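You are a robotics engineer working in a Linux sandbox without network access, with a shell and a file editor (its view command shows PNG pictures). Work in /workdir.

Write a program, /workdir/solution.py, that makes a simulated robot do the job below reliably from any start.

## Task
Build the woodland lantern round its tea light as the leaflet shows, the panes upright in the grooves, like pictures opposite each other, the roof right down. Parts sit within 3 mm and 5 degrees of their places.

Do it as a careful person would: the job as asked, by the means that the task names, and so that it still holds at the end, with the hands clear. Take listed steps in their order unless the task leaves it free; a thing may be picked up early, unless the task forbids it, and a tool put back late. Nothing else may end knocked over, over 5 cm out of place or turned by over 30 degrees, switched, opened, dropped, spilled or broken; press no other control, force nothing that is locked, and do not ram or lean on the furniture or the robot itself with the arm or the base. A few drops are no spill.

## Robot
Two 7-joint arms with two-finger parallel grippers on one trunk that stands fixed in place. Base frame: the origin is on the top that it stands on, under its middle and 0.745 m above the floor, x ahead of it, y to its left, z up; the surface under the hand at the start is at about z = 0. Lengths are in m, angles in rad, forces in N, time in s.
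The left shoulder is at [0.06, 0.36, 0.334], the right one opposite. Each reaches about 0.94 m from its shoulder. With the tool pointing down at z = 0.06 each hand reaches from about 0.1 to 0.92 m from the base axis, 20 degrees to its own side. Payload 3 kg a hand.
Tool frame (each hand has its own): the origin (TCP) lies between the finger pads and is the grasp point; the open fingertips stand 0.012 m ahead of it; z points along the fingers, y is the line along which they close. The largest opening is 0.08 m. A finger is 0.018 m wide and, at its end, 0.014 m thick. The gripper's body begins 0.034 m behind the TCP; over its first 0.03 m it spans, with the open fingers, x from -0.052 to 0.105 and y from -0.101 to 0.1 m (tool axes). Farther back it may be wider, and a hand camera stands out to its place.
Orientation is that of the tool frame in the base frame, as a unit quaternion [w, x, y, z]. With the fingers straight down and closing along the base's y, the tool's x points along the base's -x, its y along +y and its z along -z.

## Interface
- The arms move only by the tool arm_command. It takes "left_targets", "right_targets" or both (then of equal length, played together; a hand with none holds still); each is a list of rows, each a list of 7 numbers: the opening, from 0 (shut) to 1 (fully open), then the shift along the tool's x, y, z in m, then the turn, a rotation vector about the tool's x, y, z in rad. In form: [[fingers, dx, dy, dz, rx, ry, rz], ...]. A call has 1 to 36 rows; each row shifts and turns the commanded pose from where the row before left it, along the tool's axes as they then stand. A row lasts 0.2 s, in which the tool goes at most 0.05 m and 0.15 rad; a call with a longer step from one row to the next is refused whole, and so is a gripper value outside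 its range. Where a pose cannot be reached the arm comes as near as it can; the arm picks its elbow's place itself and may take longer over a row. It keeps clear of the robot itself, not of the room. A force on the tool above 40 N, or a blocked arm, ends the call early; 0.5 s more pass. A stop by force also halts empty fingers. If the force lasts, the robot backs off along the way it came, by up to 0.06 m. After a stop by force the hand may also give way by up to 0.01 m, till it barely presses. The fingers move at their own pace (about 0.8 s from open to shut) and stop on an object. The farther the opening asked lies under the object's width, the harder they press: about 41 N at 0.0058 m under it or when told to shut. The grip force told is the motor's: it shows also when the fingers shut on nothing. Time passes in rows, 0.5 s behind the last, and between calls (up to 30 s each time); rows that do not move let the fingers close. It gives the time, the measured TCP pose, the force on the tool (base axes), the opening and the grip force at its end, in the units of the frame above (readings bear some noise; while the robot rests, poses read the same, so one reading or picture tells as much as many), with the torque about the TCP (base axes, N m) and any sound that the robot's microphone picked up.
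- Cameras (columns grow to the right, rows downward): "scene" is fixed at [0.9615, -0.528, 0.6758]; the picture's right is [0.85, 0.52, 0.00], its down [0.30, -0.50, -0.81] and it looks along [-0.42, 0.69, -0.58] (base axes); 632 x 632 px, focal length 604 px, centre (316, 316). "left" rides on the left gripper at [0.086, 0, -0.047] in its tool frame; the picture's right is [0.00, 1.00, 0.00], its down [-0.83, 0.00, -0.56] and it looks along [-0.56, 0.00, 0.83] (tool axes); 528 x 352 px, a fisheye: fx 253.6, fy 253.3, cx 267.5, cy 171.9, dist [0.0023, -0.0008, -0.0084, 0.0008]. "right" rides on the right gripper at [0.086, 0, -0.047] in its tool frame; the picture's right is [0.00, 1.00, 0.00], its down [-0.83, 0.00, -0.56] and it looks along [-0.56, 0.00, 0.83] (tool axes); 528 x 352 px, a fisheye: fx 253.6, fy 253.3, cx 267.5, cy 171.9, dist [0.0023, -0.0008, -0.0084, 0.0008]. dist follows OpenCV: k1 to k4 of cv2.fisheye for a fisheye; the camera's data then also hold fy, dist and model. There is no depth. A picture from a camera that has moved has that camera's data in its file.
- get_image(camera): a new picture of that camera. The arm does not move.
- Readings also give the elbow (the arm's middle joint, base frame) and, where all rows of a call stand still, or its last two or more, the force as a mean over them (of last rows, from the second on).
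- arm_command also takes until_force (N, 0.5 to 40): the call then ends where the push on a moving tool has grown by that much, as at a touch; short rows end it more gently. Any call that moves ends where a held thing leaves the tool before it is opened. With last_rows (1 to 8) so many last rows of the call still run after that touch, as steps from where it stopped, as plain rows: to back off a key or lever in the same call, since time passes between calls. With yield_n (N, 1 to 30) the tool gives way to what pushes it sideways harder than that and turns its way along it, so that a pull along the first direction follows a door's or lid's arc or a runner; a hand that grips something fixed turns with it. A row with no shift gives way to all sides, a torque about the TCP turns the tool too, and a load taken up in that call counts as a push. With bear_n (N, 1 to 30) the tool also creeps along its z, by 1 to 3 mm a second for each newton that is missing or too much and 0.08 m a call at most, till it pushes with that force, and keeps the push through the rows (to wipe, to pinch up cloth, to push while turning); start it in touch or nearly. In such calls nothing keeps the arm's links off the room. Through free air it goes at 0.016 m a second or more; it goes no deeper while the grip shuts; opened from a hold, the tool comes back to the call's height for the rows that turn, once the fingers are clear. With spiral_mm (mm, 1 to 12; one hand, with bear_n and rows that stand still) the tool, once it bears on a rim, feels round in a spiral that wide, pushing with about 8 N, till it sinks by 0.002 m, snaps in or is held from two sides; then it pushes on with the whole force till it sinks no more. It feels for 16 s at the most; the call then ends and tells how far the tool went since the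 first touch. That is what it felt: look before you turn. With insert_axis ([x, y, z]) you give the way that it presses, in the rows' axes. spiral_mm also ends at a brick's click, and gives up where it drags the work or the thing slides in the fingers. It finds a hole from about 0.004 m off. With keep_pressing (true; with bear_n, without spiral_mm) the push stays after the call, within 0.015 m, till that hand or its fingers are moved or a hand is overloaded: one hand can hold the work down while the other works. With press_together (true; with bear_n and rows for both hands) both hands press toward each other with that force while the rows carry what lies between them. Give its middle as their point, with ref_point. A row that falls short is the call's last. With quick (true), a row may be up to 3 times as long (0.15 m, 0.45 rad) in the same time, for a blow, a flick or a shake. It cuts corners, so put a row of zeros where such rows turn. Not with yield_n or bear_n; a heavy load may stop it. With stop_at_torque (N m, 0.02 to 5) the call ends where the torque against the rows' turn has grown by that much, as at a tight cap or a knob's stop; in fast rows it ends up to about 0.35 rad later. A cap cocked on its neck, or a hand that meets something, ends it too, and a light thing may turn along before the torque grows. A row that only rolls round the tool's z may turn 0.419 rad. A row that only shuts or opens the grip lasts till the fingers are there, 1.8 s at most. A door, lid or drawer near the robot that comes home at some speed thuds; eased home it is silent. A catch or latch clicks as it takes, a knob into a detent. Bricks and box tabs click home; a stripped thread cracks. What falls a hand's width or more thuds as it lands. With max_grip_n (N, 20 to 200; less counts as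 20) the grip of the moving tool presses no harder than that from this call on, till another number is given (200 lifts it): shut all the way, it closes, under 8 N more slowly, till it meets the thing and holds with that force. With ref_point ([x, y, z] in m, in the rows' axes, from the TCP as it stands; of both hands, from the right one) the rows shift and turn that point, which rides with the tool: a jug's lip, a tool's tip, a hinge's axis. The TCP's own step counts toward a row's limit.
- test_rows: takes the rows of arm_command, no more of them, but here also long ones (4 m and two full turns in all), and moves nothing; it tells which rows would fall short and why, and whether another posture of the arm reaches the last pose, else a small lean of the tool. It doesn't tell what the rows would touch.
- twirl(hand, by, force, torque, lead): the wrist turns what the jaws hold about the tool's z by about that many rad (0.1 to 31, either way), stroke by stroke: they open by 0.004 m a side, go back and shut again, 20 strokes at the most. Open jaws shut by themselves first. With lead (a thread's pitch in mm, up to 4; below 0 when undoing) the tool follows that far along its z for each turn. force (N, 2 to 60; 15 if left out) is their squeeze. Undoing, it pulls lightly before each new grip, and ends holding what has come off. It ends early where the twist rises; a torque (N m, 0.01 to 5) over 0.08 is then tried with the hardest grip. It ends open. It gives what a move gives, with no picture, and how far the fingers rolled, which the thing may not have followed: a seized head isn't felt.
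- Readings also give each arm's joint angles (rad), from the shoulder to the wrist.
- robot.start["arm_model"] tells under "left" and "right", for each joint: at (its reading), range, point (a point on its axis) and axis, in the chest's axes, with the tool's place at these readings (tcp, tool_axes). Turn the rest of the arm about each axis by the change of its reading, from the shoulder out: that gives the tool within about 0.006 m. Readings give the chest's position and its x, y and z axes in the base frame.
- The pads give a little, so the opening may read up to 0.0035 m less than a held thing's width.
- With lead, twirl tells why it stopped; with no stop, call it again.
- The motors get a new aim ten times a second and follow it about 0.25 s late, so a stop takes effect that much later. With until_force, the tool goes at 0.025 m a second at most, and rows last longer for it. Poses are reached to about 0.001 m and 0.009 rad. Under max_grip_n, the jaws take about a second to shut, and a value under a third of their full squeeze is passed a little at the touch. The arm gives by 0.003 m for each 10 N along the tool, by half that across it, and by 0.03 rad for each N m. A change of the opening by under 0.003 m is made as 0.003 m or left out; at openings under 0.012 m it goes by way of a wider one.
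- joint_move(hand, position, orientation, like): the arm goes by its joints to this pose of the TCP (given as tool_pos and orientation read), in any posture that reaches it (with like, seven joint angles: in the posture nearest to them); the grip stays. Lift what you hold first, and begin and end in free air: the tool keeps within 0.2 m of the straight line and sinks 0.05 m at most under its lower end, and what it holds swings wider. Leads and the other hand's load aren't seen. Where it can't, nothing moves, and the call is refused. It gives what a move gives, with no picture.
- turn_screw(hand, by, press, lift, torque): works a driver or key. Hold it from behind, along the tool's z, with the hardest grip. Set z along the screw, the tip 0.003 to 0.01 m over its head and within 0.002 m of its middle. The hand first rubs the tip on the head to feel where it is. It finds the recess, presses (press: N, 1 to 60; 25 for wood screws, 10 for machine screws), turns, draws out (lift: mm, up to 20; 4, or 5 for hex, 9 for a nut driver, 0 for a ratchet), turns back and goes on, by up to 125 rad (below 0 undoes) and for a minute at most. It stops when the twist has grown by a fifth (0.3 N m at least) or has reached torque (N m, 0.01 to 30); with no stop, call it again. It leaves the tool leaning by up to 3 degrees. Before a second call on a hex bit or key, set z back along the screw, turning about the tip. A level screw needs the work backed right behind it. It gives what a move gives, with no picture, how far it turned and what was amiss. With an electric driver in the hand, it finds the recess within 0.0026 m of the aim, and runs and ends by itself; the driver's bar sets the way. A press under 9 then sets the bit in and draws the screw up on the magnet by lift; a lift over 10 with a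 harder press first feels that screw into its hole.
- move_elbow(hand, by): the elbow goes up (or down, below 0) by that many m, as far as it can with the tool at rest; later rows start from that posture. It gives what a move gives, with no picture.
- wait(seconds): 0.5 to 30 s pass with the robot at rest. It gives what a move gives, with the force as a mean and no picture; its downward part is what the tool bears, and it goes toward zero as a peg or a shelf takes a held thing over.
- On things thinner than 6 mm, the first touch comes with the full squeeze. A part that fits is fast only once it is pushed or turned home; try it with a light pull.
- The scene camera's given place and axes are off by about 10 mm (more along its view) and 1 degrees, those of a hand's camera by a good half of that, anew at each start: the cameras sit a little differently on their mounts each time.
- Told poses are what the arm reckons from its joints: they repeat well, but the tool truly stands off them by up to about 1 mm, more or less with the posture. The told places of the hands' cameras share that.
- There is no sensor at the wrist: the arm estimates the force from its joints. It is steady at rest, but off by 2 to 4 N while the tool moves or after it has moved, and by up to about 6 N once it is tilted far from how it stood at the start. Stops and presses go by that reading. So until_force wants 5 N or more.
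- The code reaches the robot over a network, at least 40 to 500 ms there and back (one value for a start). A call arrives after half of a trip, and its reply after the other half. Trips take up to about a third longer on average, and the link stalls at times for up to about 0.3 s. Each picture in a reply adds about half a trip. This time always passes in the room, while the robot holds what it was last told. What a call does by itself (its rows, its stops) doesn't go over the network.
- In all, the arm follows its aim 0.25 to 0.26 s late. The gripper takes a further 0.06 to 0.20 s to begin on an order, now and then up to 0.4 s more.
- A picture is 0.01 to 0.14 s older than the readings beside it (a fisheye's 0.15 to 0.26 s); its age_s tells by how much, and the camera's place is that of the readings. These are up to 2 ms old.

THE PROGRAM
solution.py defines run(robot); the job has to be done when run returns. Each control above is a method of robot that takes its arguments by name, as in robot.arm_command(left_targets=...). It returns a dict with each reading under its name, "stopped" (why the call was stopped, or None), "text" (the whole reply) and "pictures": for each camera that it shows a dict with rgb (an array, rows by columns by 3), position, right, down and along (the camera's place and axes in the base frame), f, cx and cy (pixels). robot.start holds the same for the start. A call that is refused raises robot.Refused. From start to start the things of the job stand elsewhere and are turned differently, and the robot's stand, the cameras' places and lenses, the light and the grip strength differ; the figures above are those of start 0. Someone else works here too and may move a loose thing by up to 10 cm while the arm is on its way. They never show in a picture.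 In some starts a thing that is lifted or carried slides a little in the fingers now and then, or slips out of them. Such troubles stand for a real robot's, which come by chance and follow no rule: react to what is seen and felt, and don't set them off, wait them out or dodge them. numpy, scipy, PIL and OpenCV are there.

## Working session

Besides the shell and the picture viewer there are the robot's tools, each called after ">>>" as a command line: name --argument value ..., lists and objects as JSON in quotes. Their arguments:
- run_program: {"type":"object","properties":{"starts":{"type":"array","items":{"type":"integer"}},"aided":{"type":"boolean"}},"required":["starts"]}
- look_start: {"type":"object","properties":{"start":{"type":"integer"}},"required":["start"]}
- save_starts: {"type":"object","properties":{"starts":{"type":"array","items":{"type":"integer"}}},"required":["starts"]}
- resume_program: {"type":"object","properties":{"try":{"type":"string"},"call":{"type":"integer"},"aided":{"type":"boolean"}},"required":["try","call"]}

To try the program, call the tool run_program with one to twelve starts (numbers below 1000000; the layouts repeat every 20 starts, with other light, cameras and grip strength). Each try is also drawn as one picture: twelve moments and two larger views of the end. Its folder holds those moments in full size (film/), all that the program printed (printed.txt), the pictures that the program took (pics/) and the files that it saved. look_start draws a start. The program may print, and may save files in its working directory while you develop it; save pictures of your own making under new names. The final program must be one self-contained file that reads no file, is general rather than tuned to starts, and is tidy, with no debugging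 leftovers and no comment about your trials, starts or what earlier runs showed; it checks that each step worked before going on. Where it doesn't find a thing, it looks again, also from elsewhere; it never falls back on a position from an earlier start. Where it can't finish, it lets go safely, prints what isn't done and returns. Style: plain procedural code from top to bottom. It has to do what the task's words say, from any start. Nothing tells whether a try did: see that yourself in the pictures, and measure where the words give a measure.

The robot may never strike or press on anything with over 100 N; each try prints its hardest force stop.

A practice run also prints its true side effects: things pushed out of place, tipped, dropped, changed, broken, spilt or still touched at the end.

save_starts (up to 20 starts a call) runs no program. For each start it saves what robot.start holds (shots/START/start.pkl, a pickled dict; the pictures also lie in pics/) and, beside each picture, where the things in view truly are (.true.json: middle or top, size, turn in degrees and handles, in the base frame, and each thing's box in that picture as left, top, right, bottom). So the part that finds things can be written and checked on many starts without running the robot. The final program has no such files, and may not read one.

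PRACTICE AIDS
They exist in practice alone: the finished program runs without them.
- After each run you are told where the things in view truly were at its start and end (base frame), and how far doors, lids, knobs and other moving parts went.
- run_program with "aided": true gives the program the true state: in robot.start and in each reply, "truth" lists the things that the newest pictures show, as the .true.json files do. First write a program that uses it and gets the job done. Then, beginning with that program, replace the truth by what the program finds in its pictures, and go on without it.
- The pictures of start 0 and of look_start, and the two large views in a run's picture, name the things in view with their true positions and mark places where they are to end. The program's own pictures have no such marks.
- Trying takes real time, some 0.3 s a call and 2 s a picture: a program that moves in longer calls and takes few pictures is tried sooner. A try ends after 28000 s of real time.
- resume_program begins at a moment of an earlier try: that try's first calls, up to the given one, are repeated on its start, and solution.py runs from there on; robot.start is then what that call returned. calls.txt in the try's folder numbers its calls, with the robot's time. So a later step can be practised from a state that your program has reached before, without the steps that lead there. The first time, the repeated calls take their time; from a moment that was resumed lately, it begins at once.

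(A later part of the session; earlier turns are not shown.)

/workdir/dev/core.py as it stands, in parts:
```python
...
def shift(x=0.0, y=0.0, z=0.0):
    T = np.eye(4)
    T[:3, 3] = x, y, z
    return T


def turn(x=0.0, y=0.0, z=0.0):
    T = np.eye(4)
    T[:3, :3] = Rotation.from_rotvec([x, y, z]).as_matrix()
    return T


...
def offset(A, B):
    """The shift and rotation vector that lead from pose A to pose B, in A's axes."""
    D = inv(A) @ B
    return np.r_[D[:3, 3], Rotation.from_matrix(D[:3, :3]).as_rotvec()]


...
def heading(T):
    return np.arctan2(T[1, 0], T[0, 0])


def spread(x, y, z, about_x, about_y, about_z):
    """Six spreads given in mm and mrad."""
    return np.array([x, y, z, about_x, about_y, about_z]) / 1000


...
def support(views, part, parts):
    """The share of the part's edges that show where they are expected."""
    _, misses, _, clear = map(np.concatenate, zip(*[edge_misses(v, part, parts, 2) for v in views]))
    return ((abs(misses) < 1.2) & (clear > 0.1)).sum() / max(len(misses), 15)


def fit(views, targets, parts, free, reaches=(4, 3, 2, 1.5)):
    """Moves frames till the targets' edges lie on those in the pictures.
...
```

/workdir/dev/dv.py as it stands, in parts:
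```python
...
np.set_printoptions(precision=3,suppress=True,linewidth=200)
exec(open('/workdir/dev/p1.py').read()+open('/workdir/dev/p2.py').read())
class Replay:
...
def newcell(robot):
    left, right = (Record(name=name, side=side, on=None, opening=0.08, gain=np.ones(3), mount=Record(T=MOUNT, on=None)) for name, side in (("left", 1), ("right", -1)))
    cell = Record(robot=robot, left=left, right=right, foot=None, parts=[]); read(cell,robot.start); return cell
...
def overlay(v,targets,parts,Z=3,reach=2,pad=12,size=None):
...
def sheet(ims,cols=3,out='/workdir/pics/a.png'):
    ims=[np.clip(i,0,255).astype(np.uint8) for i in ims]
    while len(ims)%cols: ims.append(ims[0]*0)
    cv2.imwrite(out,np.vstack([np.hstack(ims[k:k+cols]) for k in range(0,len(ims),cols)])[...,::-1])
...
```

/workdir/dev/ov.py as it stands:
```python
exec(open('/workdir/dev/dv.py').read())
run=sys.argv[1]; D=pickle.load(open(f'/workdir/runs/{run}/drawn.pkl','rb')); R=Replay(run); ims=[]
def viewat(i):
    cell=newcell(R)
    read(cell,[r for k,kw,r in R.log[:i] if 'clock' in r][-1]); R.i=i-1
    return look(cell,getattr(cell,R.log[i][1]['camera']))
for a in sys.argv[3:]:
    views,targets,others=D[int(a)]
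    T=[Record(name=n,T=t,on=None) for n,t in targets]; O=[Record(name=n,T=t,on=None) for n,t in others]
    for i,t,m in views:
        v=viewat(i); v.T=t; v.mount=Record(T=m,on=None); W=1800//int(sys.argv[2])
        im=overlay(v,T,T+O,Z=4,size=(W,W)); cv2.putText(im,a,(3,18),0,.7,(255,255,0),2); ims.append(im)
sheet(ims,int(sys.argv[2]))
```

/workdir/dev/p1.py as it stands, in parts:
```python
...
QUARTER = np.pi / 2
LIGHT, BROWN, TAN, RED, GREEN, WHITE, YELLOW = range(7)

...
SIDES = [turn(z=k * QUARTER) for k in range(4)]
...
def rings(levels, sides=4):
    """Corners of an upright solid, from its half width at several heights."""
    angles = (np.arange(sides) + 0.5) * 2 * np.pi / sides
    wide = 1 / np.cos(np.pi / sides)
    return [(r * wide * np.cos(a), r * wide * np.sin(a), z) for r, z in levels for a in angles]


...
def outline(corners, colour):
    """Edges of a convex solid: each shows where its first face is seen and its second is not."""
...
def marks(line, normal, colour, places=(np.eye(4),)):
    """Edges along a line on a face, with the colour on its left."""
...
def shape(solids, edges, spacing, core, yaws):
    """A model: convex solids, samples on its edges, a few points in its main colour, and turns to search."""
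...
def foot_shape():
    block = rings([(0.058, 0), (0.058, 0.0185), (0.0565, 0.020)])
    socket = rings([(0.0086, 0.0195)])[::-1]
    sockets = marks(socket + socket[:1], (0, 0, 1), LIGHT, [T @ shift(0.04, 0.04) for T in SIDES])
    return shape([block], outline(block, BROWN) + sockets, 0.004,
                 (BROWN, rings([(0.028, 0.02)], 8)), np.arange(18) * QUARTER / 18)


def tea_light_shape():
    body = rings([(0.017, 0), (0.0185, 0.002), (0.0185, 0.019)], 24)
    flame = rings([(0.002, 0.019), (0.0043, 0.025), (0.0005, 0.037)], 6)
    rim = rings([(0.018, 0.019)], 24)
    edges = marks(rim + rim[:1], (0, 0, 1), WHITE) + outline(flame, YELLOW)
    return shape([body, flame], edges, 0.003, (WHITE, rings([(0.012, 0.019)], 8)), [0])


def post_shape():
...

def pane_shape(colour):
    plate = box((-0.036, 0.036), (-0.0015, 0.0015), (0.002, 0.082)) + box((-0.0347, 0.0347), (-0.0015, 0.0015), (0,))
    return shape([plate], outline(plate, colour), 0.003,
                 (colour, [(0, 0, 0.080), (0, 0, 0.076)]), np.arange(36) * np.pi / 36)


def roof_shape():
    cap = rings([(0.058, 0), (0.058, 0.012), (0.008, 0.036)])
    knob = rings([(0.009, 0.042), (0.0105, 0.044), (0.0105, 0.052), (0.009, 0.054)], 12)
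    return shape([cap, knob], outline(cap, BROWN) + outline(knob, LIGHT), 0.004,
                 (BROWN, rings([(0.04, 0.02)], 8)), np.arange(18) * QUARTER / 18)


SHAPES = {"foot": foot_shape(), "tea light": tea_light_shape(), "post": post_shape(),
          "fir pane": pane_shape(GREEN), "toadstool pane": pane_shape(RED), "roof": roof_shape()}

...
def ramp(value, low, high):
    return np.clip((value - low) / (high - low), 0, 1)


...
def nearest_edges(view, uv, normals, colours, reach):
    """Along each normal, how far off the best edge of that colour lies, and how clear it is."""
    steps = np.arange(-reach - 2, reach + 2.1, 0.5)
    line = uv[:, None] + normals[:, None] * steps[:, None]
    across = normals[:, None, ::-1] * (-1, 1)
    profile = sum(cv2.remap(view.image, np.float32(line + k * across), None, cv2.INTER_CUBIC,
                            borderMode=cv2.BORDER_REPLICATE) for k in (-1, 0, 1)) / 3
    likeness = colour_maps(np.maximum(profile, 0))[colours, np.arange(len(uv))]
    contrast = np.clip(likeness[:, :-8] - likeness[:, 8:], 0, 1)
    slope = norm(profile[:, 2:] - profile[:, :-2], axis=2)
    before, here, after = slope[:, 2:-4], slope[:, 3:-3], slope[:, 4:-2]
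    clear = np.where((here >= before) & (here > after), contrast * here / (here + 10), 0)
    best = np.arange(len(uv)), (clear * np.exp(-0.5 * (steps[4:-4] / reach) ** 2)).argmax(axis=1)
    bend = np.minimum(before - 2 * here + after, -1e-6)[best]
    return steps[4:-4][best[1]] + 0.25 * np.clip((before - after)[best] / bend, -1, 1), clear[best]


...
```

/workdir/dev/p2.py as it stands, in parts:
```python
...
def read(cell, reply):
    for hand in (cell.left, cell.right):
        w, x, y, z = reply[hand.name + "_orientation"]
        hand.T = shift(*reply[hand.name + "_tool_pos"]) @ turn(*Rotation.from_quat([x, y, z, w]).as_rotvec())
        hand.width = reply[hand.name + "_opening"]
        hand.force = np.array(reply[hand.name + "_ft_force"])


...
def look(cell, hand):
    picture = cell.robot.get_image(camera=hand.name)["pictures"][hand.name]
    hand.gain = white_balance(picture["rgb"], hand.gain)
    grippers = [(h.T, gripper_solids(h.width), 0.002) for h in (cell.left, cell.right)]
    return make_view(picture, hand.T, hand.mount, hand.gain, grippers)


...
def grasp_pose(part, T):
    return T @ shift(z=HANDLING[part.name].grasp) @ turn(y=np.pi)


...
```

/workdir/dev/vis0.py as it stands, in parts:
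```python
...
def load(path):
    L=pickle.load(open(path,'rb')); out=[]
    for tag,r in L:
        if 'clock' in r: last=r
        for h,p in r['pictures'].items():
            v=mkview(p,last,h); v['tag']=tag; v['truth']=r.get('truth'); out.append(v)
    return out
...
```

```bash
cd /workdir && cut -c1-200 runs/010_start6/log.txt | head -120; nproc; free -g
```

```text
 20 cal left 7 [-3.7 -1.5 -6. -5.5 -3.8 5.9] [539.9 98.7 9. ]
 34 cal right 7 [3.8 6.1 -4.9 -0.4 1.4 -1.6] [539.9 100.5 9. ]
 34 stock foot 0.98 [540. 100.] roof 0.91 [572. 351.] tea  0.76 [680. 187.] fir  0.74 [464. -65.] fir  0.64 [ 559. -171.] toad 0.89 [ 464. -171.] toad 0.78 [559. -66.] post 0.80 [460. 384.] post 0.72 
 34 tea light left
 37   look 0.58 [680.8 184.8 9.1]
 40   grip 0.0367 [0.9 0.1 0.7 -0.9 4.4 -1.5]
 44   gauge [0.75 0.97 0.53 0.38] seat [-2.4 0.6 33.9 2. 0.3 2.4] hand [-0.4 -0.2 1.6 0.3 -4.3 -0.1]
 47   gauge [0.67 0.95 0.8 0.36] seat [-11.9 -0.3 13.2 0.8 378.6 2.2] hand [-11.5 -0.1 4.3 -0.2 374.1 -0. ]
 47   line None 11.95
 50   gauge [0.68 0.97 0.8 0.4 ] seat [1.2 0.2 12. 1.2 16.6 -2.3] hand [-10.3 0. 3.5 -0.8 386.8 0.1]
 50   line None 1.18
 53   gauge [0.62 0.93 0.73 0.4 ] seat [0.1 0.4 9.8 0.3 3.9 5.4] hand [-9.8 0. 3.1 -1.4 393.1 0.2]
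 53   line None 0.4
 54   lower 9.8 stopped in row 3 (left hand): the force on the tool changed  [-0.6 -0.3 0.5] [542.5 98.1 47.5]
 56   gauge [0.55 0.93 0.8 0.32] seat [1.4 -0.1 4.8 -0.7 11.3 5.2] hand [-8.9 0.1 3.1 -2.3 400.3 0.3]
 56   enter -2.053893819657748 1.35
 59   gauge [0.65 0.95 0.8 0.38] seat [1.4 0.4 16.3 -1.3 8.2 5.2] hand [-9.3 0. 3.2 -2.8 397.3 0.4]
 62   gauge [0.65 0.96 0.8 0.32] seat [-0.1 0.8 11.3 4.4 2.5 6. ] hand [-9. 0. 3. -3.4 398.5 0.5]
 62   line None 0.82
 63   lower 11.3 stopped in row 3 (left hand): the force on the tool changed  [-0.3 0. 0.4] [540.9 99.4 47.1]
 65   gauge [0.56 0.93 0.73 0.32] seat [-0.5 0. 4.3 4.1 2.8 4.1] hand [-9.1 -0.1 3.2 -3.8 398.7 0.6]
 65   enter -2.58251112507336 0.54
 68   gauge [0.7 0.95 0.8 0.41] seat [-0.4 0.7 16.3 3.4 7.1 5.3] hand [-8.9 -0. 3.2 -4.3 403. 0.7]
 71   gauge [0.71 0.96 0.8 0.36] seat [0. 0.7 11.1 3.2 12.4 7.1] hand [-8.4 -0. 2.9 -4.8 408.4 0.8]
 71   line None 0.69
 72   lower 11.1 stopped in row 3 (left hand): the force on the tool changed  [-2.4 -0.8 2.1] [540.7 99.9 46.9]
 74   gauge [0.52 0.94 0.8 0.27] seat [-0.3 -0.4 5.3 2.8 17.4 4.1] hand [-7.9 0. 3.1 -5.2 412.8 0.9]
 74   enter -1.4189704346109422 0.34
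 77   gauge [0.67 0.97 0.8 0.38] seat [-1.6 0.1 16.4 -1.2 -11.1 -1.6] hand [-9.8 -0.1 3.9 -5.5 390.2 0.9]
 80   gauge [0.61 0.94 0.8 0.36] seat [0.4 -0.1 10.5 -1.7 7.4 -1.1] hand [-9.3 -0.1 3.5 -6.3 395.7 1. ]
 80   line None 0.41
 81   lower 10.5 stopped in row 3 (left hand): the force on the tool changed  [-0.2 -0.9 1.6] [541.8 98.7 46.9]
 83   gauge [0.58 0.96 0.8 0.36] seat [-0. -0.3 4.3 -2.2 12. -2.5] hand [-9. -0.1 3.5 -7. 400.4 1.2]
 83   enter -2.49808143196015 0.27
 86   gauge [0.66 0.95 0.8 0.32] seat [0.2 0.5 16.2 -2.9 9.1 -2.9] hand [-9.1 -0.1 3.6 -7.6 397.4 1.3]
 89   gauge [0.63 0.98 0.8 0.32] seat [1.5 -0.1 10.9 8.3 -53.7 5.3] hand [-7.6 0.1 2.8 -0.9 339.7 0.1]
 89   line None 1.54
 92   gauge [0.66 0.95 0.8 0.45] seat [-0.4 0.5 11. 0.4 -4.1 -3.4] hand [-7.8 -0. 3. -1.1 339.2 0.1]
 92   line None 0.53
 93   lower 11.0 stopped in row 3 (left hand): the force on the tool changed  [-1.2 0.6 1.1] [541.2 99.2 46.2]
 95   gauge [0.6 0.95 0.8 0.41] seat [0.4 -0.1 3.5 -0.2 3.2 -1.2] hand [-7. 0. 2.6 -1.7 346.5 0.2]
 95   enter -3.493128080025533 0.35
 96   lower 5.5 stopped in row 2 (left hand): the force on the tool changed  [-0.8 -0.2 1.4] [541.3 99.1 46.1]
 97   lower 5.4 None [-2.2 0.4 11.7] [541.3 99.1 46. ]
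 98   lower 5.2 None [-6. 2.1 23.1] [541.3 99.1 45.9]
 99   lower 5.1 None [-7.1 4.4 28.5] [542.1 98.7 43.5]
101   gauge [0.56 0.97 0.73 0.32] seat [1.1 -0.4 3.7 -1.8 -4. -1.6] hand [-6. -0. 5. -1.8 349.8 0.2]
105   gauge [0.76 0.99 0.38 0.52] seat [3.3 -0.1 4.6 9.7 -25.9 -1.8]
105 NOT SEATED
105 post left
107   look 0.94 [460.3 244.4 9. ]
110   grip 0.0161 [0.1 -0.6 -0.5 -2.8 2.8 -1.4]
114   gauge [0.81 0.96 0.84 0.6 ] seat [-0.7 0.9 43.2 4.8 5.7 -1.6] hand [-1. -0.2 1. -1.9 9.5 -0.2]
117   gauge [0.83 0.98 0.87 0.69] seat [0.6 0.5 18. 6.5 -10.4 -4. ] hand [-0.6 -0.2 1.3 -2. -0.7 -0.4]
117   line None 0.68
120   gauge [0.8 0.97 0.83 0.61] seat [-0.3 -0.1 18.3 -0.3 2.8 5.6] hand [-0.5 -0.3 1.2 -2.8 0.6 -1. ]
120   line None 0.38
121   lower 20.3 stopped in row 6 (left hand): the force on the tool changed  [-0.5 -0.5 2.6] [581.3 138.8 98.7]
123   gauge [0.85 0.99 0.83 0.57] seat [0.4 -0.3 0.3 2.3 13.2 -4.2] hand [-1.3 -0.2 1.2 -2.3 11. -1.1]
123   enter -13.60048929369661 0.46
127   gauge [0.88 0.99 0.87 0.66] seat [0.3 -0.4 0.2 -6. -0.2 -10. ]
127 post left
129   look 0.98 [459.8 290.7 9. ]
132   grip 0.0161 [-0.4 -0.4 -0.8 -0. 2.8 2.5]
136   gauge [0.96 0.99 0.86 0.91] seat [-1.9 -0.5 43.7 -5.3 -0.2 -0.2] hand [-0.8 -0.2 0.4 -1.8 -2.7 0.8]
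139   gauge [0.97 0.98 0.89 0.88] seat [0.1 -0.9 17.5 1.8 0.4 0.4] hand [-0.5 -0.3 0.5 -2.8 -3.6 1.1]
139   line None 0.89
142   gauge [0.96 0.98 0.89 0.74] seat [-0.1 0.4 18.5 3.7 -2.1 2.4] hand [-0.3 -0.3 0.5 -2.9 -5.9 1.9]
142   line None 0.39
143   lower 20.5 None [-2. 0.4 8.1] [501.5 138.5 99.6]
145   gauge [0.92 0.99 0.88 0.76] seat [-0.2 0. 0.5 4.7 -0.1 7.8] hand [-0. -0.2 0.5 -1.9 -7.9 2.8]
145   enter -13.469493884478418 0.22
149   gauge [0.97 0.99 0.88 0.81] seat [-0.6 0.3 0.2 -2.8 8.3 9.3]
149 post left
151   look 0.8 [459.9 336.8 9. ]
154   grip 0.0161 [-0.2 -0.2 0. -1.5 4.2 -1.4]
158   gauge [0.87 0.99 0.86 0.86] seat [-1. -0.5 40.9 2.3 4.1 -0.9] hand [-1.3 -0.4 1.5 -3.9 0.1 -0.4]
161   gauge [0.93 1. 0.85 0.91] seat [0.3 0.5 18.4 6.3 -0.1 -1.7] hand [-1.4 -0.4 1.4 -4. 1.9 -2. ]
161   line None 0.5
162   lower 20.4 stopped in row 6 (left hand): the force on the tool changed  [-0.4 0.2 2.5] [581.7 59.6 98.8]
164   gauge [0.93 1. 0.82 0.94] seat [-0.5 -0. 0.3 7.1 7.6 -8.7] hand [-2.1 -0.3 1.3 -3.1 9.3 -3.1]
164   enter -13.60347887353228 0.62
168   gauge [0.83 1. 0.85 0.82] seat [0.5 0. 0.3 0.6 -1.6 -24.8]
168 post left
170   look 0.82 [461. 383.4 9.1]
173   grip 0.0161 [-0.5 0.2 -0.2 -8. -2. -1.5]
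177   gauge [0.95 1. 0.86 0.99] seat [-1.2 -0.2 40.8 -0.2 6.4 -0.1] hand [-1.5 -0.4 0.7 -4.7 8.3 1.2]
180   gauge [0.94 1. 0.88 0.98] seat [0.9 0.6 18.1 2.3 -6.8 -0.8] hand [-1.1 -0.4 0.9 -4.1 1.5 1.4]
180   line None 0.91
183   gauge [0.95 1. 0.89 0.97] seat [0.8 0.7 18.3 2.5 -6.2 -1.3] hand [-1.2 -0.4 0.9 -4. 2. 1.7]
183   line None 0.82
186   gauge [0.99 0.99 0.87 0.96] seat [-0.4 -0.7 18.3 0.8 1.8 0.6] hand [-1.3 -0.4 0.9 -3.7 2. 1.9]
186   line None 0.66
189   gauge [0.96 0.99 0.88 0.96] seat [-0.7 0.2 18.1 0.6 1.5 0.2] hand [-1.2 -0.3 0.9 -3.7 1.6 2.1]
189   line None 0.66
192   gauge [0.94 0.99 0.88 0.95] seat [0.3 0.5 18. 0.6 1.2 0.7] hand [-1.3 -0.4 0.9 -3.7 1.3 1.7]
192   line None 0.5
193   lower 20.0 None [-2.6 0.8 8.7] [503.1 59.1 99.8]
195   gauge [0.97 1. 0.86 0.99] seat [-0.2 0.1 0.5 -0.6 7.9 0.5] hand [-1.5 -0.3 0.8 -3.1 6.2 1.5]
195   enter -13.344025116563795 0.23
199   gauge [0.97 1. 0.92 0.98] seat [-0. -0.1 0.4 -1.7 1.3 -5.2]
199 fir pane right
202   look 0.96 [464.8 -64.7 9. ]
205   grip 0.0031 [-0.5 -0.1 0.2 7.1 1.4 -0.8]
209   gauge [0.99 1. 0.78 0.94] seat [0.9 -1.3 116.2 -3. -2.6 -4.9] hand [-0.6 0.6 2.7 1.1 -9.8 -2.1]
212   gauge [0.91 0.99 0.82 0.96] seat [1. -0.8 88.2 -2.6 10.9 -6.3] hand [-1.1 0.6 1.6 1.6 3.8 -3.1]
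212   line None 0.79
215   gauge [0.94 1. 0.8 0.96] seat [0.9 -0.6 89.8 -2. 1.9 -2.4] hand [-0.5 0.3 1.8 -0.6 3.3 -4.6]
215   line None 0.47
216   lower 10.8 None [-0.3 1.4 1.3] [500.6 101. 173.4]
218   gauge [0.96 1. 0.87 0.96] seat [1.3 -0.5 79.1 -4. -3. -6.8] hand [-0.4 -0. 1.2 -2.7 -1.5 -9.8]
218   enter -6.818552598220598 0.7
219   lower 81.1 None [-1.4 1. 7.7] [501.9 101. 94.7]
221   gauge [1. 0.97 0.4 0.13] seat [2.1 -1.2 -0.7 -3.6 41.4 -0.2] hand [0.6 0.3 0.9 -1.7 43.3 -0.9]
225   gauge [0.95 1. 1. 0.53] seat [2.1 -1.1 -1.5 -5.2 27.1 -0.5]
225 fir pane right
227   look 0.98 [559.7 -169.5 9. ]
230   grip 0.0031 [-0.7 0.1 0.3 4.2 1.4 3.1]
234   gauge [0.95 1. 0.83 1. ] seat [0.8 0.3 113.6 0.4 -0.4 5.6] hand [-0.4 0.6 1.1 1.6 -1.9 -0.3]
237   gauge [0.92 1. 0.83 1. ] seat [0.8 -0.6 89.7 -2. 0.2 -1.7] hand [-0.6 0.3 1.2 -0.7 -1.2 -5.5]
2
               total        used        free      shared  buff/cache   available
Mem:               3           0           3           0           0           3
Swap:              0           0           0
```

View /workdir/start0/pics/000_scene.png

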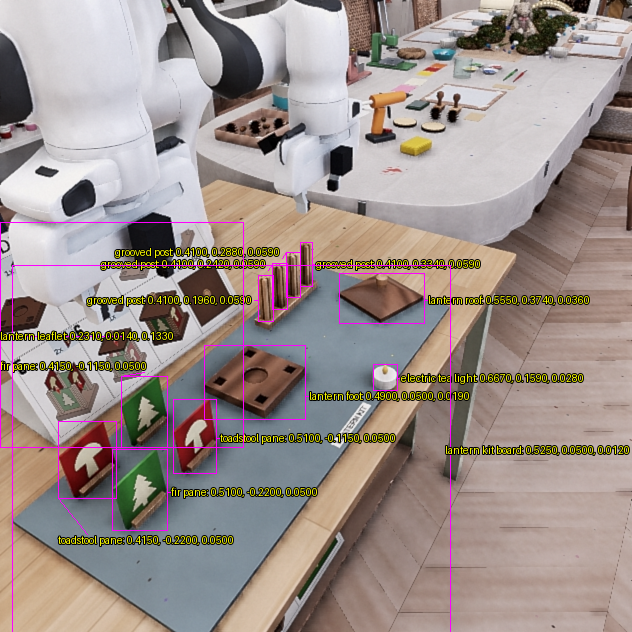

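```bash
cd /workdir && cut -c1-200 runs/010_start6/log.txt | tail -n +121; python3 dev/ov.py 010_start6 4 37 44 47 53 95 105
```

```text
237   line None 0.75
240   gauge [0.87 0.98 0.88 1. ] seat [0.6 -0.6 89.7 -1.5 0.4 -3.3] hand [-0.6 0.3 1.1 -0.2 -0.9 -7.1]
240   line None 0.83
243   gauge [0.93 0.98 0.86 1. ] seat [-0.5 -0.3 89.5 -5.4 -0.7 3.3] hand [-0.3 -0.1 1. -4.3 -2. -9.6]
243   line None 0.79
246   gauge [0.95 0.98 0.84 0.98] seat [0.6 0.4 90.4 3.6 1.4 0.8] hand [-0.2 -0.2 0.7 -3.6 -2.6 -11.8]
246   line None 0.36
247   lower 11.4 None [-0.7 1. -0.3] [580.5 101.4 173.1]
249   gauge [0.94 0.97 0.91 0.95] seat [0.4 0.3 78.7 3.6 1.9 3. ] hand [-0.6 -0.1 1.2 -3.7 -2. -11. ]
249   enter -7.246695667762393 0.56
250   lower 80.7 None [-1.3 -0.7 3.7] [580.4 101.5 94.6]
252   gauge [0.98 0.95 0.53 0.07] seat [-0. -0.4 -2.3 3.6 8.9 -5. ] hand [-0.6 -0.2 -0.5 -3.4 5.5 -10.1]
256   gauge [0.92 0.98 1. 0.4 ] seat [-0. -0.1 -1.7 -2.8 -0.8 4.2]
256 toadstool pane right
258   look 0.93 [559.5 -64.3 9. ]
261   grip 0.0031 [-0.1 -0.2 0.6 1.4 1.4 1.2]
265   gauge [0.97 1. 0.73 0.89] seat [-0.9 0.5 114.1 -2.5 -15.7 -12. ] hand [-0.8 0.6 2. -0.1 -7.5 -0.4]
268   gauge [1. 0.98 0.73 0.8 ] seat [-1.1 0.5 90.4 -6.1 8.2 -4. ] hand [-1.4 0.6 1.8 -0.1 6.1 -0.7]
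268   line None 0.73
271   gauge [0.86 0.95 0.77 0.95] seat [1.1 0.4 89.3 4. -4. -12.5] hand [-0.6 0.5 1.7 -0. 2.1 -0.1]
271   line None 1.56
274   gauge [1. 0.91 0.69 0.89] seat [0.5 0.2 90. 4.2 6.2 -3. ] hand [-0.3 0.5 1.4 0.4 4.5 -0.2]
274   line None 0.82
277   gauge [1. 0.95 0.72 0.87] seat [-2.4 0.4 90.2 -2.6 -5.3 -3.2] hand [-1.9 0.6 1.9 -0.4 0.7 -0.9]
277   line None 2.01
280   gauge [0.97 0.95 0.78 0.93] seat [0.7 -0.2 90.1 -4.7 6.3 -9.9] hand [-0.9 0.7 1.6 1.4 4.4 0.8]
280   line None 1.03
283   gauge [1. 0.98 0.73 0.93] seat [-2. 0.7 90. -1.9 -5. -0.9] hand [-1.9 0.7 2. 0.4 3.2 1.2]
283   line None 1.75
284   lower 11.0 None [-1.6 -0.4 1.1] [540. 60.4 172.6]
286   gauge [0.94 0.98 0.73 0.9 ] seat [-1.8 0.5 78.8 -0.3 1.2 -1.1] hand [-2.1 0.7 1.7 1.9 9.3 -0.7]
286   enter -7.149522995151344 1.4
287   lower 80.8 None [-1.4 -0.7 5. ] [541. 60.1 94.6]
289   gauge [0.96 0.93 0.07 0. ] seat [-21.8 -0.6 14.1 -4.2 348.2 -2.7] hand [-22.5 0.1 16. -0.7 352.6 -0.2]
290   lower 16.1 stopped in row 3 (right hand): the force on the tool changed [-0.8 0.2 0. ] [540.9 60.6 94.4]
291   lower 15.9 stopped in row 3 (right hand): the force on the tool changed [-1.1 1. 0.6] [540.6 60.2 94.4]
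292   lower 15.9 stopped in row 4 (right hand): the force on the tool changed [-1.1 0.5 1.5] [540.8 60.8 94.3]
296   gauge [0.94 0.97 0.38 0. ] seat [-19.7 0.6 17.3 16.1 374.9 0.9]
296 NOT SEATED
296 toadstool pane right
298   look 0.83 [464.5 -169.8 9. ]
301   grip 0.0031 [-0.1 0.4 -0.2 7.1 -1.4 -1.1]
305   gauge [0.95 0.98 0.63 0.79] seat [1.4 1.6 116.2 -4. -5.2 -6.1] hand [0.1 -0.1 0.6 -7.9 1. -2.1]
308   gauge [0.98 0.95 0.78 0.73] seat [0.4 0. 89.4 1.7 1.7 -4.4] hand [0.1 0.5 0.7 -0.3 7.7 0.3]
308   line None 0.25
309   lower 10.4 None [0. 0.9 1.1] [538.5 140.2 173.7]
311   gauge [0.93 0.97 0.75 0.79] seat [0.3 0.1 78.1 2.3 -4.6 -4.7] hand [1.3 0.4 0. 0.4 -1.1 -0.7]
311   enter -7.726602975516105 0.7
312   lower 80.1 None [-2.8 -0.4 2.4] [539. 140.4 95. ]
314   gauge [0.87 0.98 0. 0.2 ] seat [1.5 0.1 -2.1 1.7 -5.5 -3.6] hand [1.3 0.4 -1.1 0.3 -1.1 -0.7]
318   gauge [0.97 0.95 0.16 0.67] seat [1.6 -0.5 -3.1 11.8 -5.5 0.6]
318 roof left
321   look 0.89 [573.2 350.1 9. ]
324   grip 0.0209 [0.3 0.2 -0.1 -7.7 2. -6.7]
328   gauge [0.9 1. 0.8 0.84] seat [0.2 0.4 31.6 -1.5 0.7 -2.5] hand [0.5 -0.1 -3.6 -9.9 4.6 -3.1]
331   gauge [0.93 1. 0.81 0.6 ] seat [-0.7 0.2 10.7 3.2 2.9 7.1] hand [0.5 -0.1 -3.6 -7. 6.9 -3.4]
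331   line None 0.5
332   lower 10.7 None [-0.3 -0.8 1.6] [539.3 99.6 159.1]
334   gauge [1. 1. 0.84 0.69] seat [-0.3 0.2 -0.1 -2.5 2.3 6.9] hand [0.4 -0.1 -3.6 -10.6 8.3 -4.1]
334   enter -6.858801260971349 0.75
338   gauge [1. 1. 0.76 0.57] seat [-0.1 -0.3 -0.2 -11. 3.3 2.7]
340 done
```

View /workdir/pics/a.png

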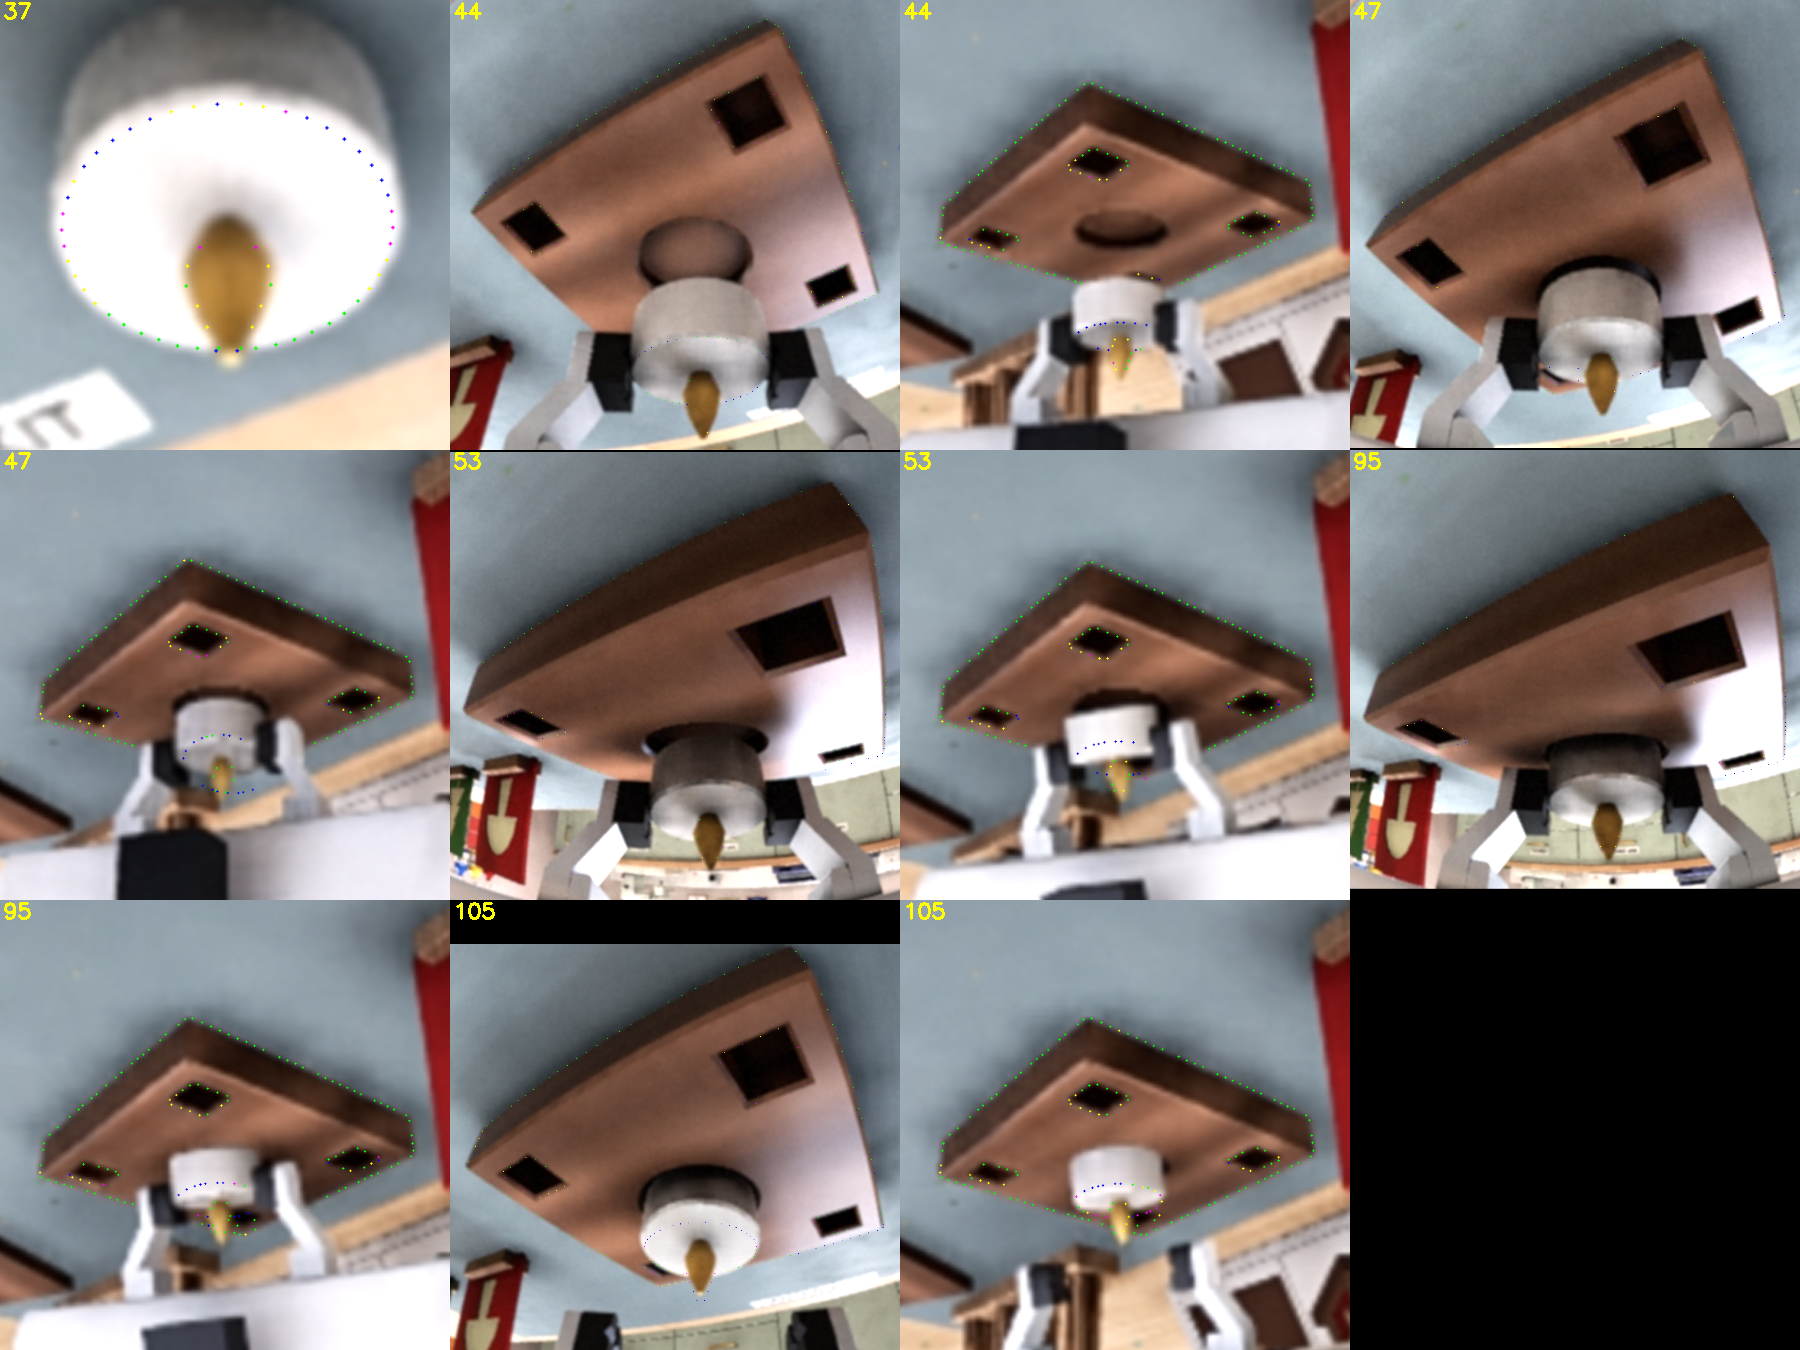

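```bash
cd /workdir && python3 - <<'E'
import re
s=open('dev/p1.py').read()
s=s.replace('''LIGHT, BROWN, TAN, RED, GREEN, WHITE, YELLOW = range(7)''','''LIGHT, BROWN, TAN, RED, GREEN, WHITE, YELLOW = range(7)''')
s=s.replace('''    flame = rings([(0.002, 0.019), (0.0043, 0.025), (0.0005, 0.037)], 6)
    rim = rings([(0.018, 0.019)], 24)
    edges = marks(rim + rim[:1], (0, 0, 1), WHITE) + outline(flame, YELLOW)
''','''    flame = rings([(0.0025, 0.019), (0.0045, 0.024), (0.0038, 0.029), (0.0008, 0.038)], 6)
    rim = rings([(0.0185, 0.019)], 24)
    edges = outline(body, WHITE) + marks(rim + rim[:1], (0, 0, 1), WHITE) + 3 * outline(flame, YELLOW)
''')
s=s.replace('''def pane_shape(colour):
''','''def pane_shape(colour, half_picture):
''')
s=s.replace('''    return shape([plate], outline(plate, colour), 0.003,
''','''    right = np.array([(x, 2, z) for x, z in half_picture]) / 1000
    picture = np.concatenate([right[::-1], right[1:] * (-1, 1, 1), right[-1:]])
    return shape([plate], outline(plate, colour) + marks(picture, (0, 1, 0), colour, SIDES[::2]), 0.003,
''')
s=s.replace('''SHAPES = {"foot": foot_shape(), "tea light": tea_light_shape(), "post": post_shape(),
          "fir pane": pane_shape(GREEN), "toadstool pane": pane_shape(RED), "roof": roof_shape()}''','''FIR = [(0, 71), (11.3, 53), (6.8, 53), (17, 38.2), (9.8, 38), (22, 21), (4.2, 21), (4.2, 13)]
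TOADSTOOL = [(0, 68), (8.5, 66), (15.5, 60.3), (20.6, 52.5), (22.5, 41.5), (6, 41.3), (8.6, 15)]
SHAPES = {"foot": foot_shape(), "tea light": tea_light_shape(), "post": post_shape(), "roof": roof_shape(),
          "fir pane": pane_shape(GREEN, FIR), "toadstool pane": pane_shape(RED, TOADSTOOL)}''')
s=s.replace('''    contrast = np.clip(likeness[:, :-8] - likeness[:, 8:], 0, 1)
''','''    contrast = np.clip(likeness[:, :-8] - likeness[:, 8:], 0, 1)
    shaded = colours == WHITE       # white takes any shade, so any step counts
    contrast[shaded] = ramp(norm(profile[:, :-8] - profile[:, 8:], axis=2), 10, 80)[shaded]
''')
open('dev/p1.py','w').write(s)
E
cat > dev/t5.py <<'E'
exec(open('/workdir/dev/dv.py').read())
run='010_start6'; D=pickle.load(open(f'/workdir/runs/{run}/drawn.pkl','rb')); R=Replay(run); ims=[]
def viewat(i):
    cell=newcell(R)
    read(cell,[r for k,kw,r in R.log[:i] if 'clock' in r][-1]); R.i=i-1
    return look(cell,getattr(cell,R.log[i][1]['camera'])),cell
print(R.log[43][2]['truth'][:3] if isinstance(R.log[43][2]['truth'],list) else R.log[43][2]['truth'])
E
python3 dev/t5.py | cut -c1-900
```

```text
[{'name': 'electric tea light', 'centre': [0.538, 0.102, 0.075], 'size': [0.037, 0.037, 0.037], 'yaw': 48.0, 'tilt': 0, 'foot_top_z': [0.056, 0.093]}, {'name': 'grooved post', 'centre': [0.46, 0.246, 0.059], 'size': [0.016, 0.016, 0.1], 'yaw': 90.0, 'tilt': 0, 'foot_top_z': [0.009, 0.109]}, {'name': 'grooved post', 'centre': [0.46, 0.292, 0.059], 'size': [0.016, 0.016, 0.1], 'yaw': 90.0, 'tilt': 0, 'foot_top_z': [0.009, 0.109]}]
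```

```bash
cd /workdir && cat >> dev/dv.py <<'E'
class Rerun:
    def __init__(s,run): s.D=pickle.load(open(f'/workdir/runs/{run}/drawn.pkl','rb')); s.R=Replay(run)
    def cellat(s,i):
        cell=newcell(s.R); read(cell,[r for k,kw,r in s.R.log[:i] if 'clock' in r][-1]); return cell
    def viewat(s,i):
        cell=s.cellat(i); s.R.i=i-1; hand=getattr(cell,s.R.log[i][1]['camera'])
        v=look(cell,hand); v.truth=s.R.log[i][2].get('truth'); v.index=i; return v
    def get(s,a):
        views,targets,others=s.D[a]; V=[]
        for i,t,m in views:
            v=s.viewat(i); v.T=t; v.mount=Record(T=m,on=None); V.append(v)
        return V,[Record(name=n,T=t,on=None) for n,t in targets],[Record(name=n,T=t,on=None) for n,t in others]
E
cat > dev/t5.py <<'E'
exec(open('/workdir/dev/dv.py').read())
X=Rerun('010_start6'); ims=[]
for a in [37,44,47,50,53,56,62,65,92,95,101,105]:
    V,T,O=X.get(a); part=[t for t in T if t.name=='tea light'][0]
    if 37<a<105: part.T=V[0].told@inv(grasp_pose(part,np.eye(4)))
    else: part.T=shift(*part.T[:3,3])@turn(z=heading(part.T))
    if a==105: part.T[2,3]=0.022
    T0=part.T
    fit(V,[part],T+O,[(part,part.T,spread(2,2,3,6,40,6))],(5,4,3,2,1.5))
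    tr=[t for t in V[0].truth if 'tea' in t['name']][0]; ft=[t for t in V[0].truth if 'foot' in t['name']]
    print(a,[round(support([v],part,T+O),2) for v in V],offset(T0,part.T)*1e3,part.T[:3,3]*1e3,tr['centre'][:2],tr['foot_top_z'],tr['tilt'])
    if a in(37,44,53,95,105):
        for v in V: ims.append(overlay(v,[part],T+O,Z=4,size=(360,360)))
for a in [202,209,258,268,277,296,305,318]:
    V,T,O=X.get(a); part=T[0] if len(T)==1 else T[1]
    if a in (296,318): 
        f=T[0]; part.T=f.T@shift(0,-.04 if a==296 else .04,.02)
    T0=part.T
    fit(V,[part],T+O,[(part,part.T,spread(2,2,3,6,40,6))],(5,4,3,2,1.5))
    print(a,[round(support([v],part,T+O),2) for v in V],offset(T0,part.T)*1e3,part.T[:3,3]*1e3)
    for v in V[-1:] if a<296 else V: ims.append(overlay(v,[part],T+O,Z=4,size=(360,360)))
sheet(ims,5)
E
python3 dev/t5.py
```

```text
37 [np.float64(0.94)] [ -2.791  -0.054   2.099   0.443 -13.658   0.165] [678.376 186.086  11.154] [0.68, 0.186] [0.009, 0.046] 0
44 [np.float64(0.55), np.float64(0.89)] [-0.559 -0.403  1.323  0.123 16.667  0.046] [537.649 101.386  56.926] [0.538, 0.102] [0.056, 0.093] 0
47 [np.float64(0.75), np.float64(0.92)] [ -0.532   0.18    1.165   0.426 -29.071  -0.017] [538.861 100.179  33.268] [0.539, 0.1] [0.033, 0.07] 0
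50 [np.float64(0.66), np.float64(0.76)] [  0.175   0.179   0.779  -1.962 -36.752   0.043] [550.276  94.626  35.914] [0.545, 0.098] [0.028, 0.078] 21
53 [np.float64(0.6), np.float64(0.89)] [  0.198   0.299   0.776  -1.988 -34.623   0.017] [549.181  95.582  34.264] [0.543, 0.099] [0.026, 0.076] 23
56 [np.float64(0.73), np.float64(0.82)] [  1.325   0.165   0.084  -1.466 -26.138  -0.042] [550.548  93.718  28.651] [0.543, 0.098] [0.021, 0.071] 21
62 [np.float64(0.58), np.float64(0.91)] [  0.028   0.306   0.816  -1.771 -13.915   0.016] [548.3    96.303  35.591] [0.542, 0.1] [0.027, 0.078] 22
65 [np.float64(0.76), np.float64(0.74)] [ 0.756  0.17   0.273 -1.62  11.479 -0.086] [548.597  95.348  28.271] [0.542, 0.099] [0.021, 0.07] 19
92 [np.float64(0.69), np.float64(1.0)] [ 0.087  0.201  0.628  0.535 30.674 -0.038] [547.507  96.499  34.346] [0.542, 0.1] [0.028, 0.076] 15
95 [np.float64(0.85), np.float64(0.92)] [ 0.629  0.123  0.313 -0.65  30.449 -0.045] [547.8    95.521  26.932] [0.542, 0.099] [0.021, 0.068] 15
101 [np.float64(0.69), np.float64(0.57)] [ 1.445  0.14   2.413 -0.044 43.804 -0.003] [548.908  94.888  26.568] [0.542, 0.099] [0.021, 0.068] 15
105 [np.float64(0.76), np.float64(0.93)] [   0.587    0.031    4.544   -0.791 -182.591   -0.337] [543.97   97.252  26.544] [0.541, 0.099] [0.021, 0.067] 12
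202 [np.float64(0.96)] [-0.048 -0.033  0.542 -0.926 -1.503 -0.085] [464.869 -64.787   9.548]
209 [np.float64(0.79), np.float64(0.88)] [ 0.183 -0.013 -0.112 -0.185 -1.093  0.394] [501.159 100.123 145.421]
258 [np.float64(0.98)] [-0.154 -0.001  1.067 -0.55   1.214  0.233] [559.474 -64.436  10.083]
268 [np.float64(0.72), np.float64(0.71)] [ 0.943 -0.162 -0.047 -0.414 -0.901 -1.376] [540.345  60.604 119.909]
277 [np.float64(0.74), np.float64(0.69)] [ 1.411 -0.106 -0.043  0.912  6.571  0.376] [539.186  60.887 119.832]
296 [np.float64(0.37), np.float64(0.67)] [ 0.    -1.551 -2.276  1.157 -0.998  0.425] [540.278  59.226  27.736]
305 [np.float64(0.71), np.float64(0.73)] [ 0.015 -0.251 -0.034 -0.96  10.27  -4.353] [540.087 141.935 145.856]
318 [np.float64(0.05), np.float64(0.91)] [-0.007 -0.571 -1.436  0.899 -3.768 -0.725] [538.877 140.003  28.505]
```

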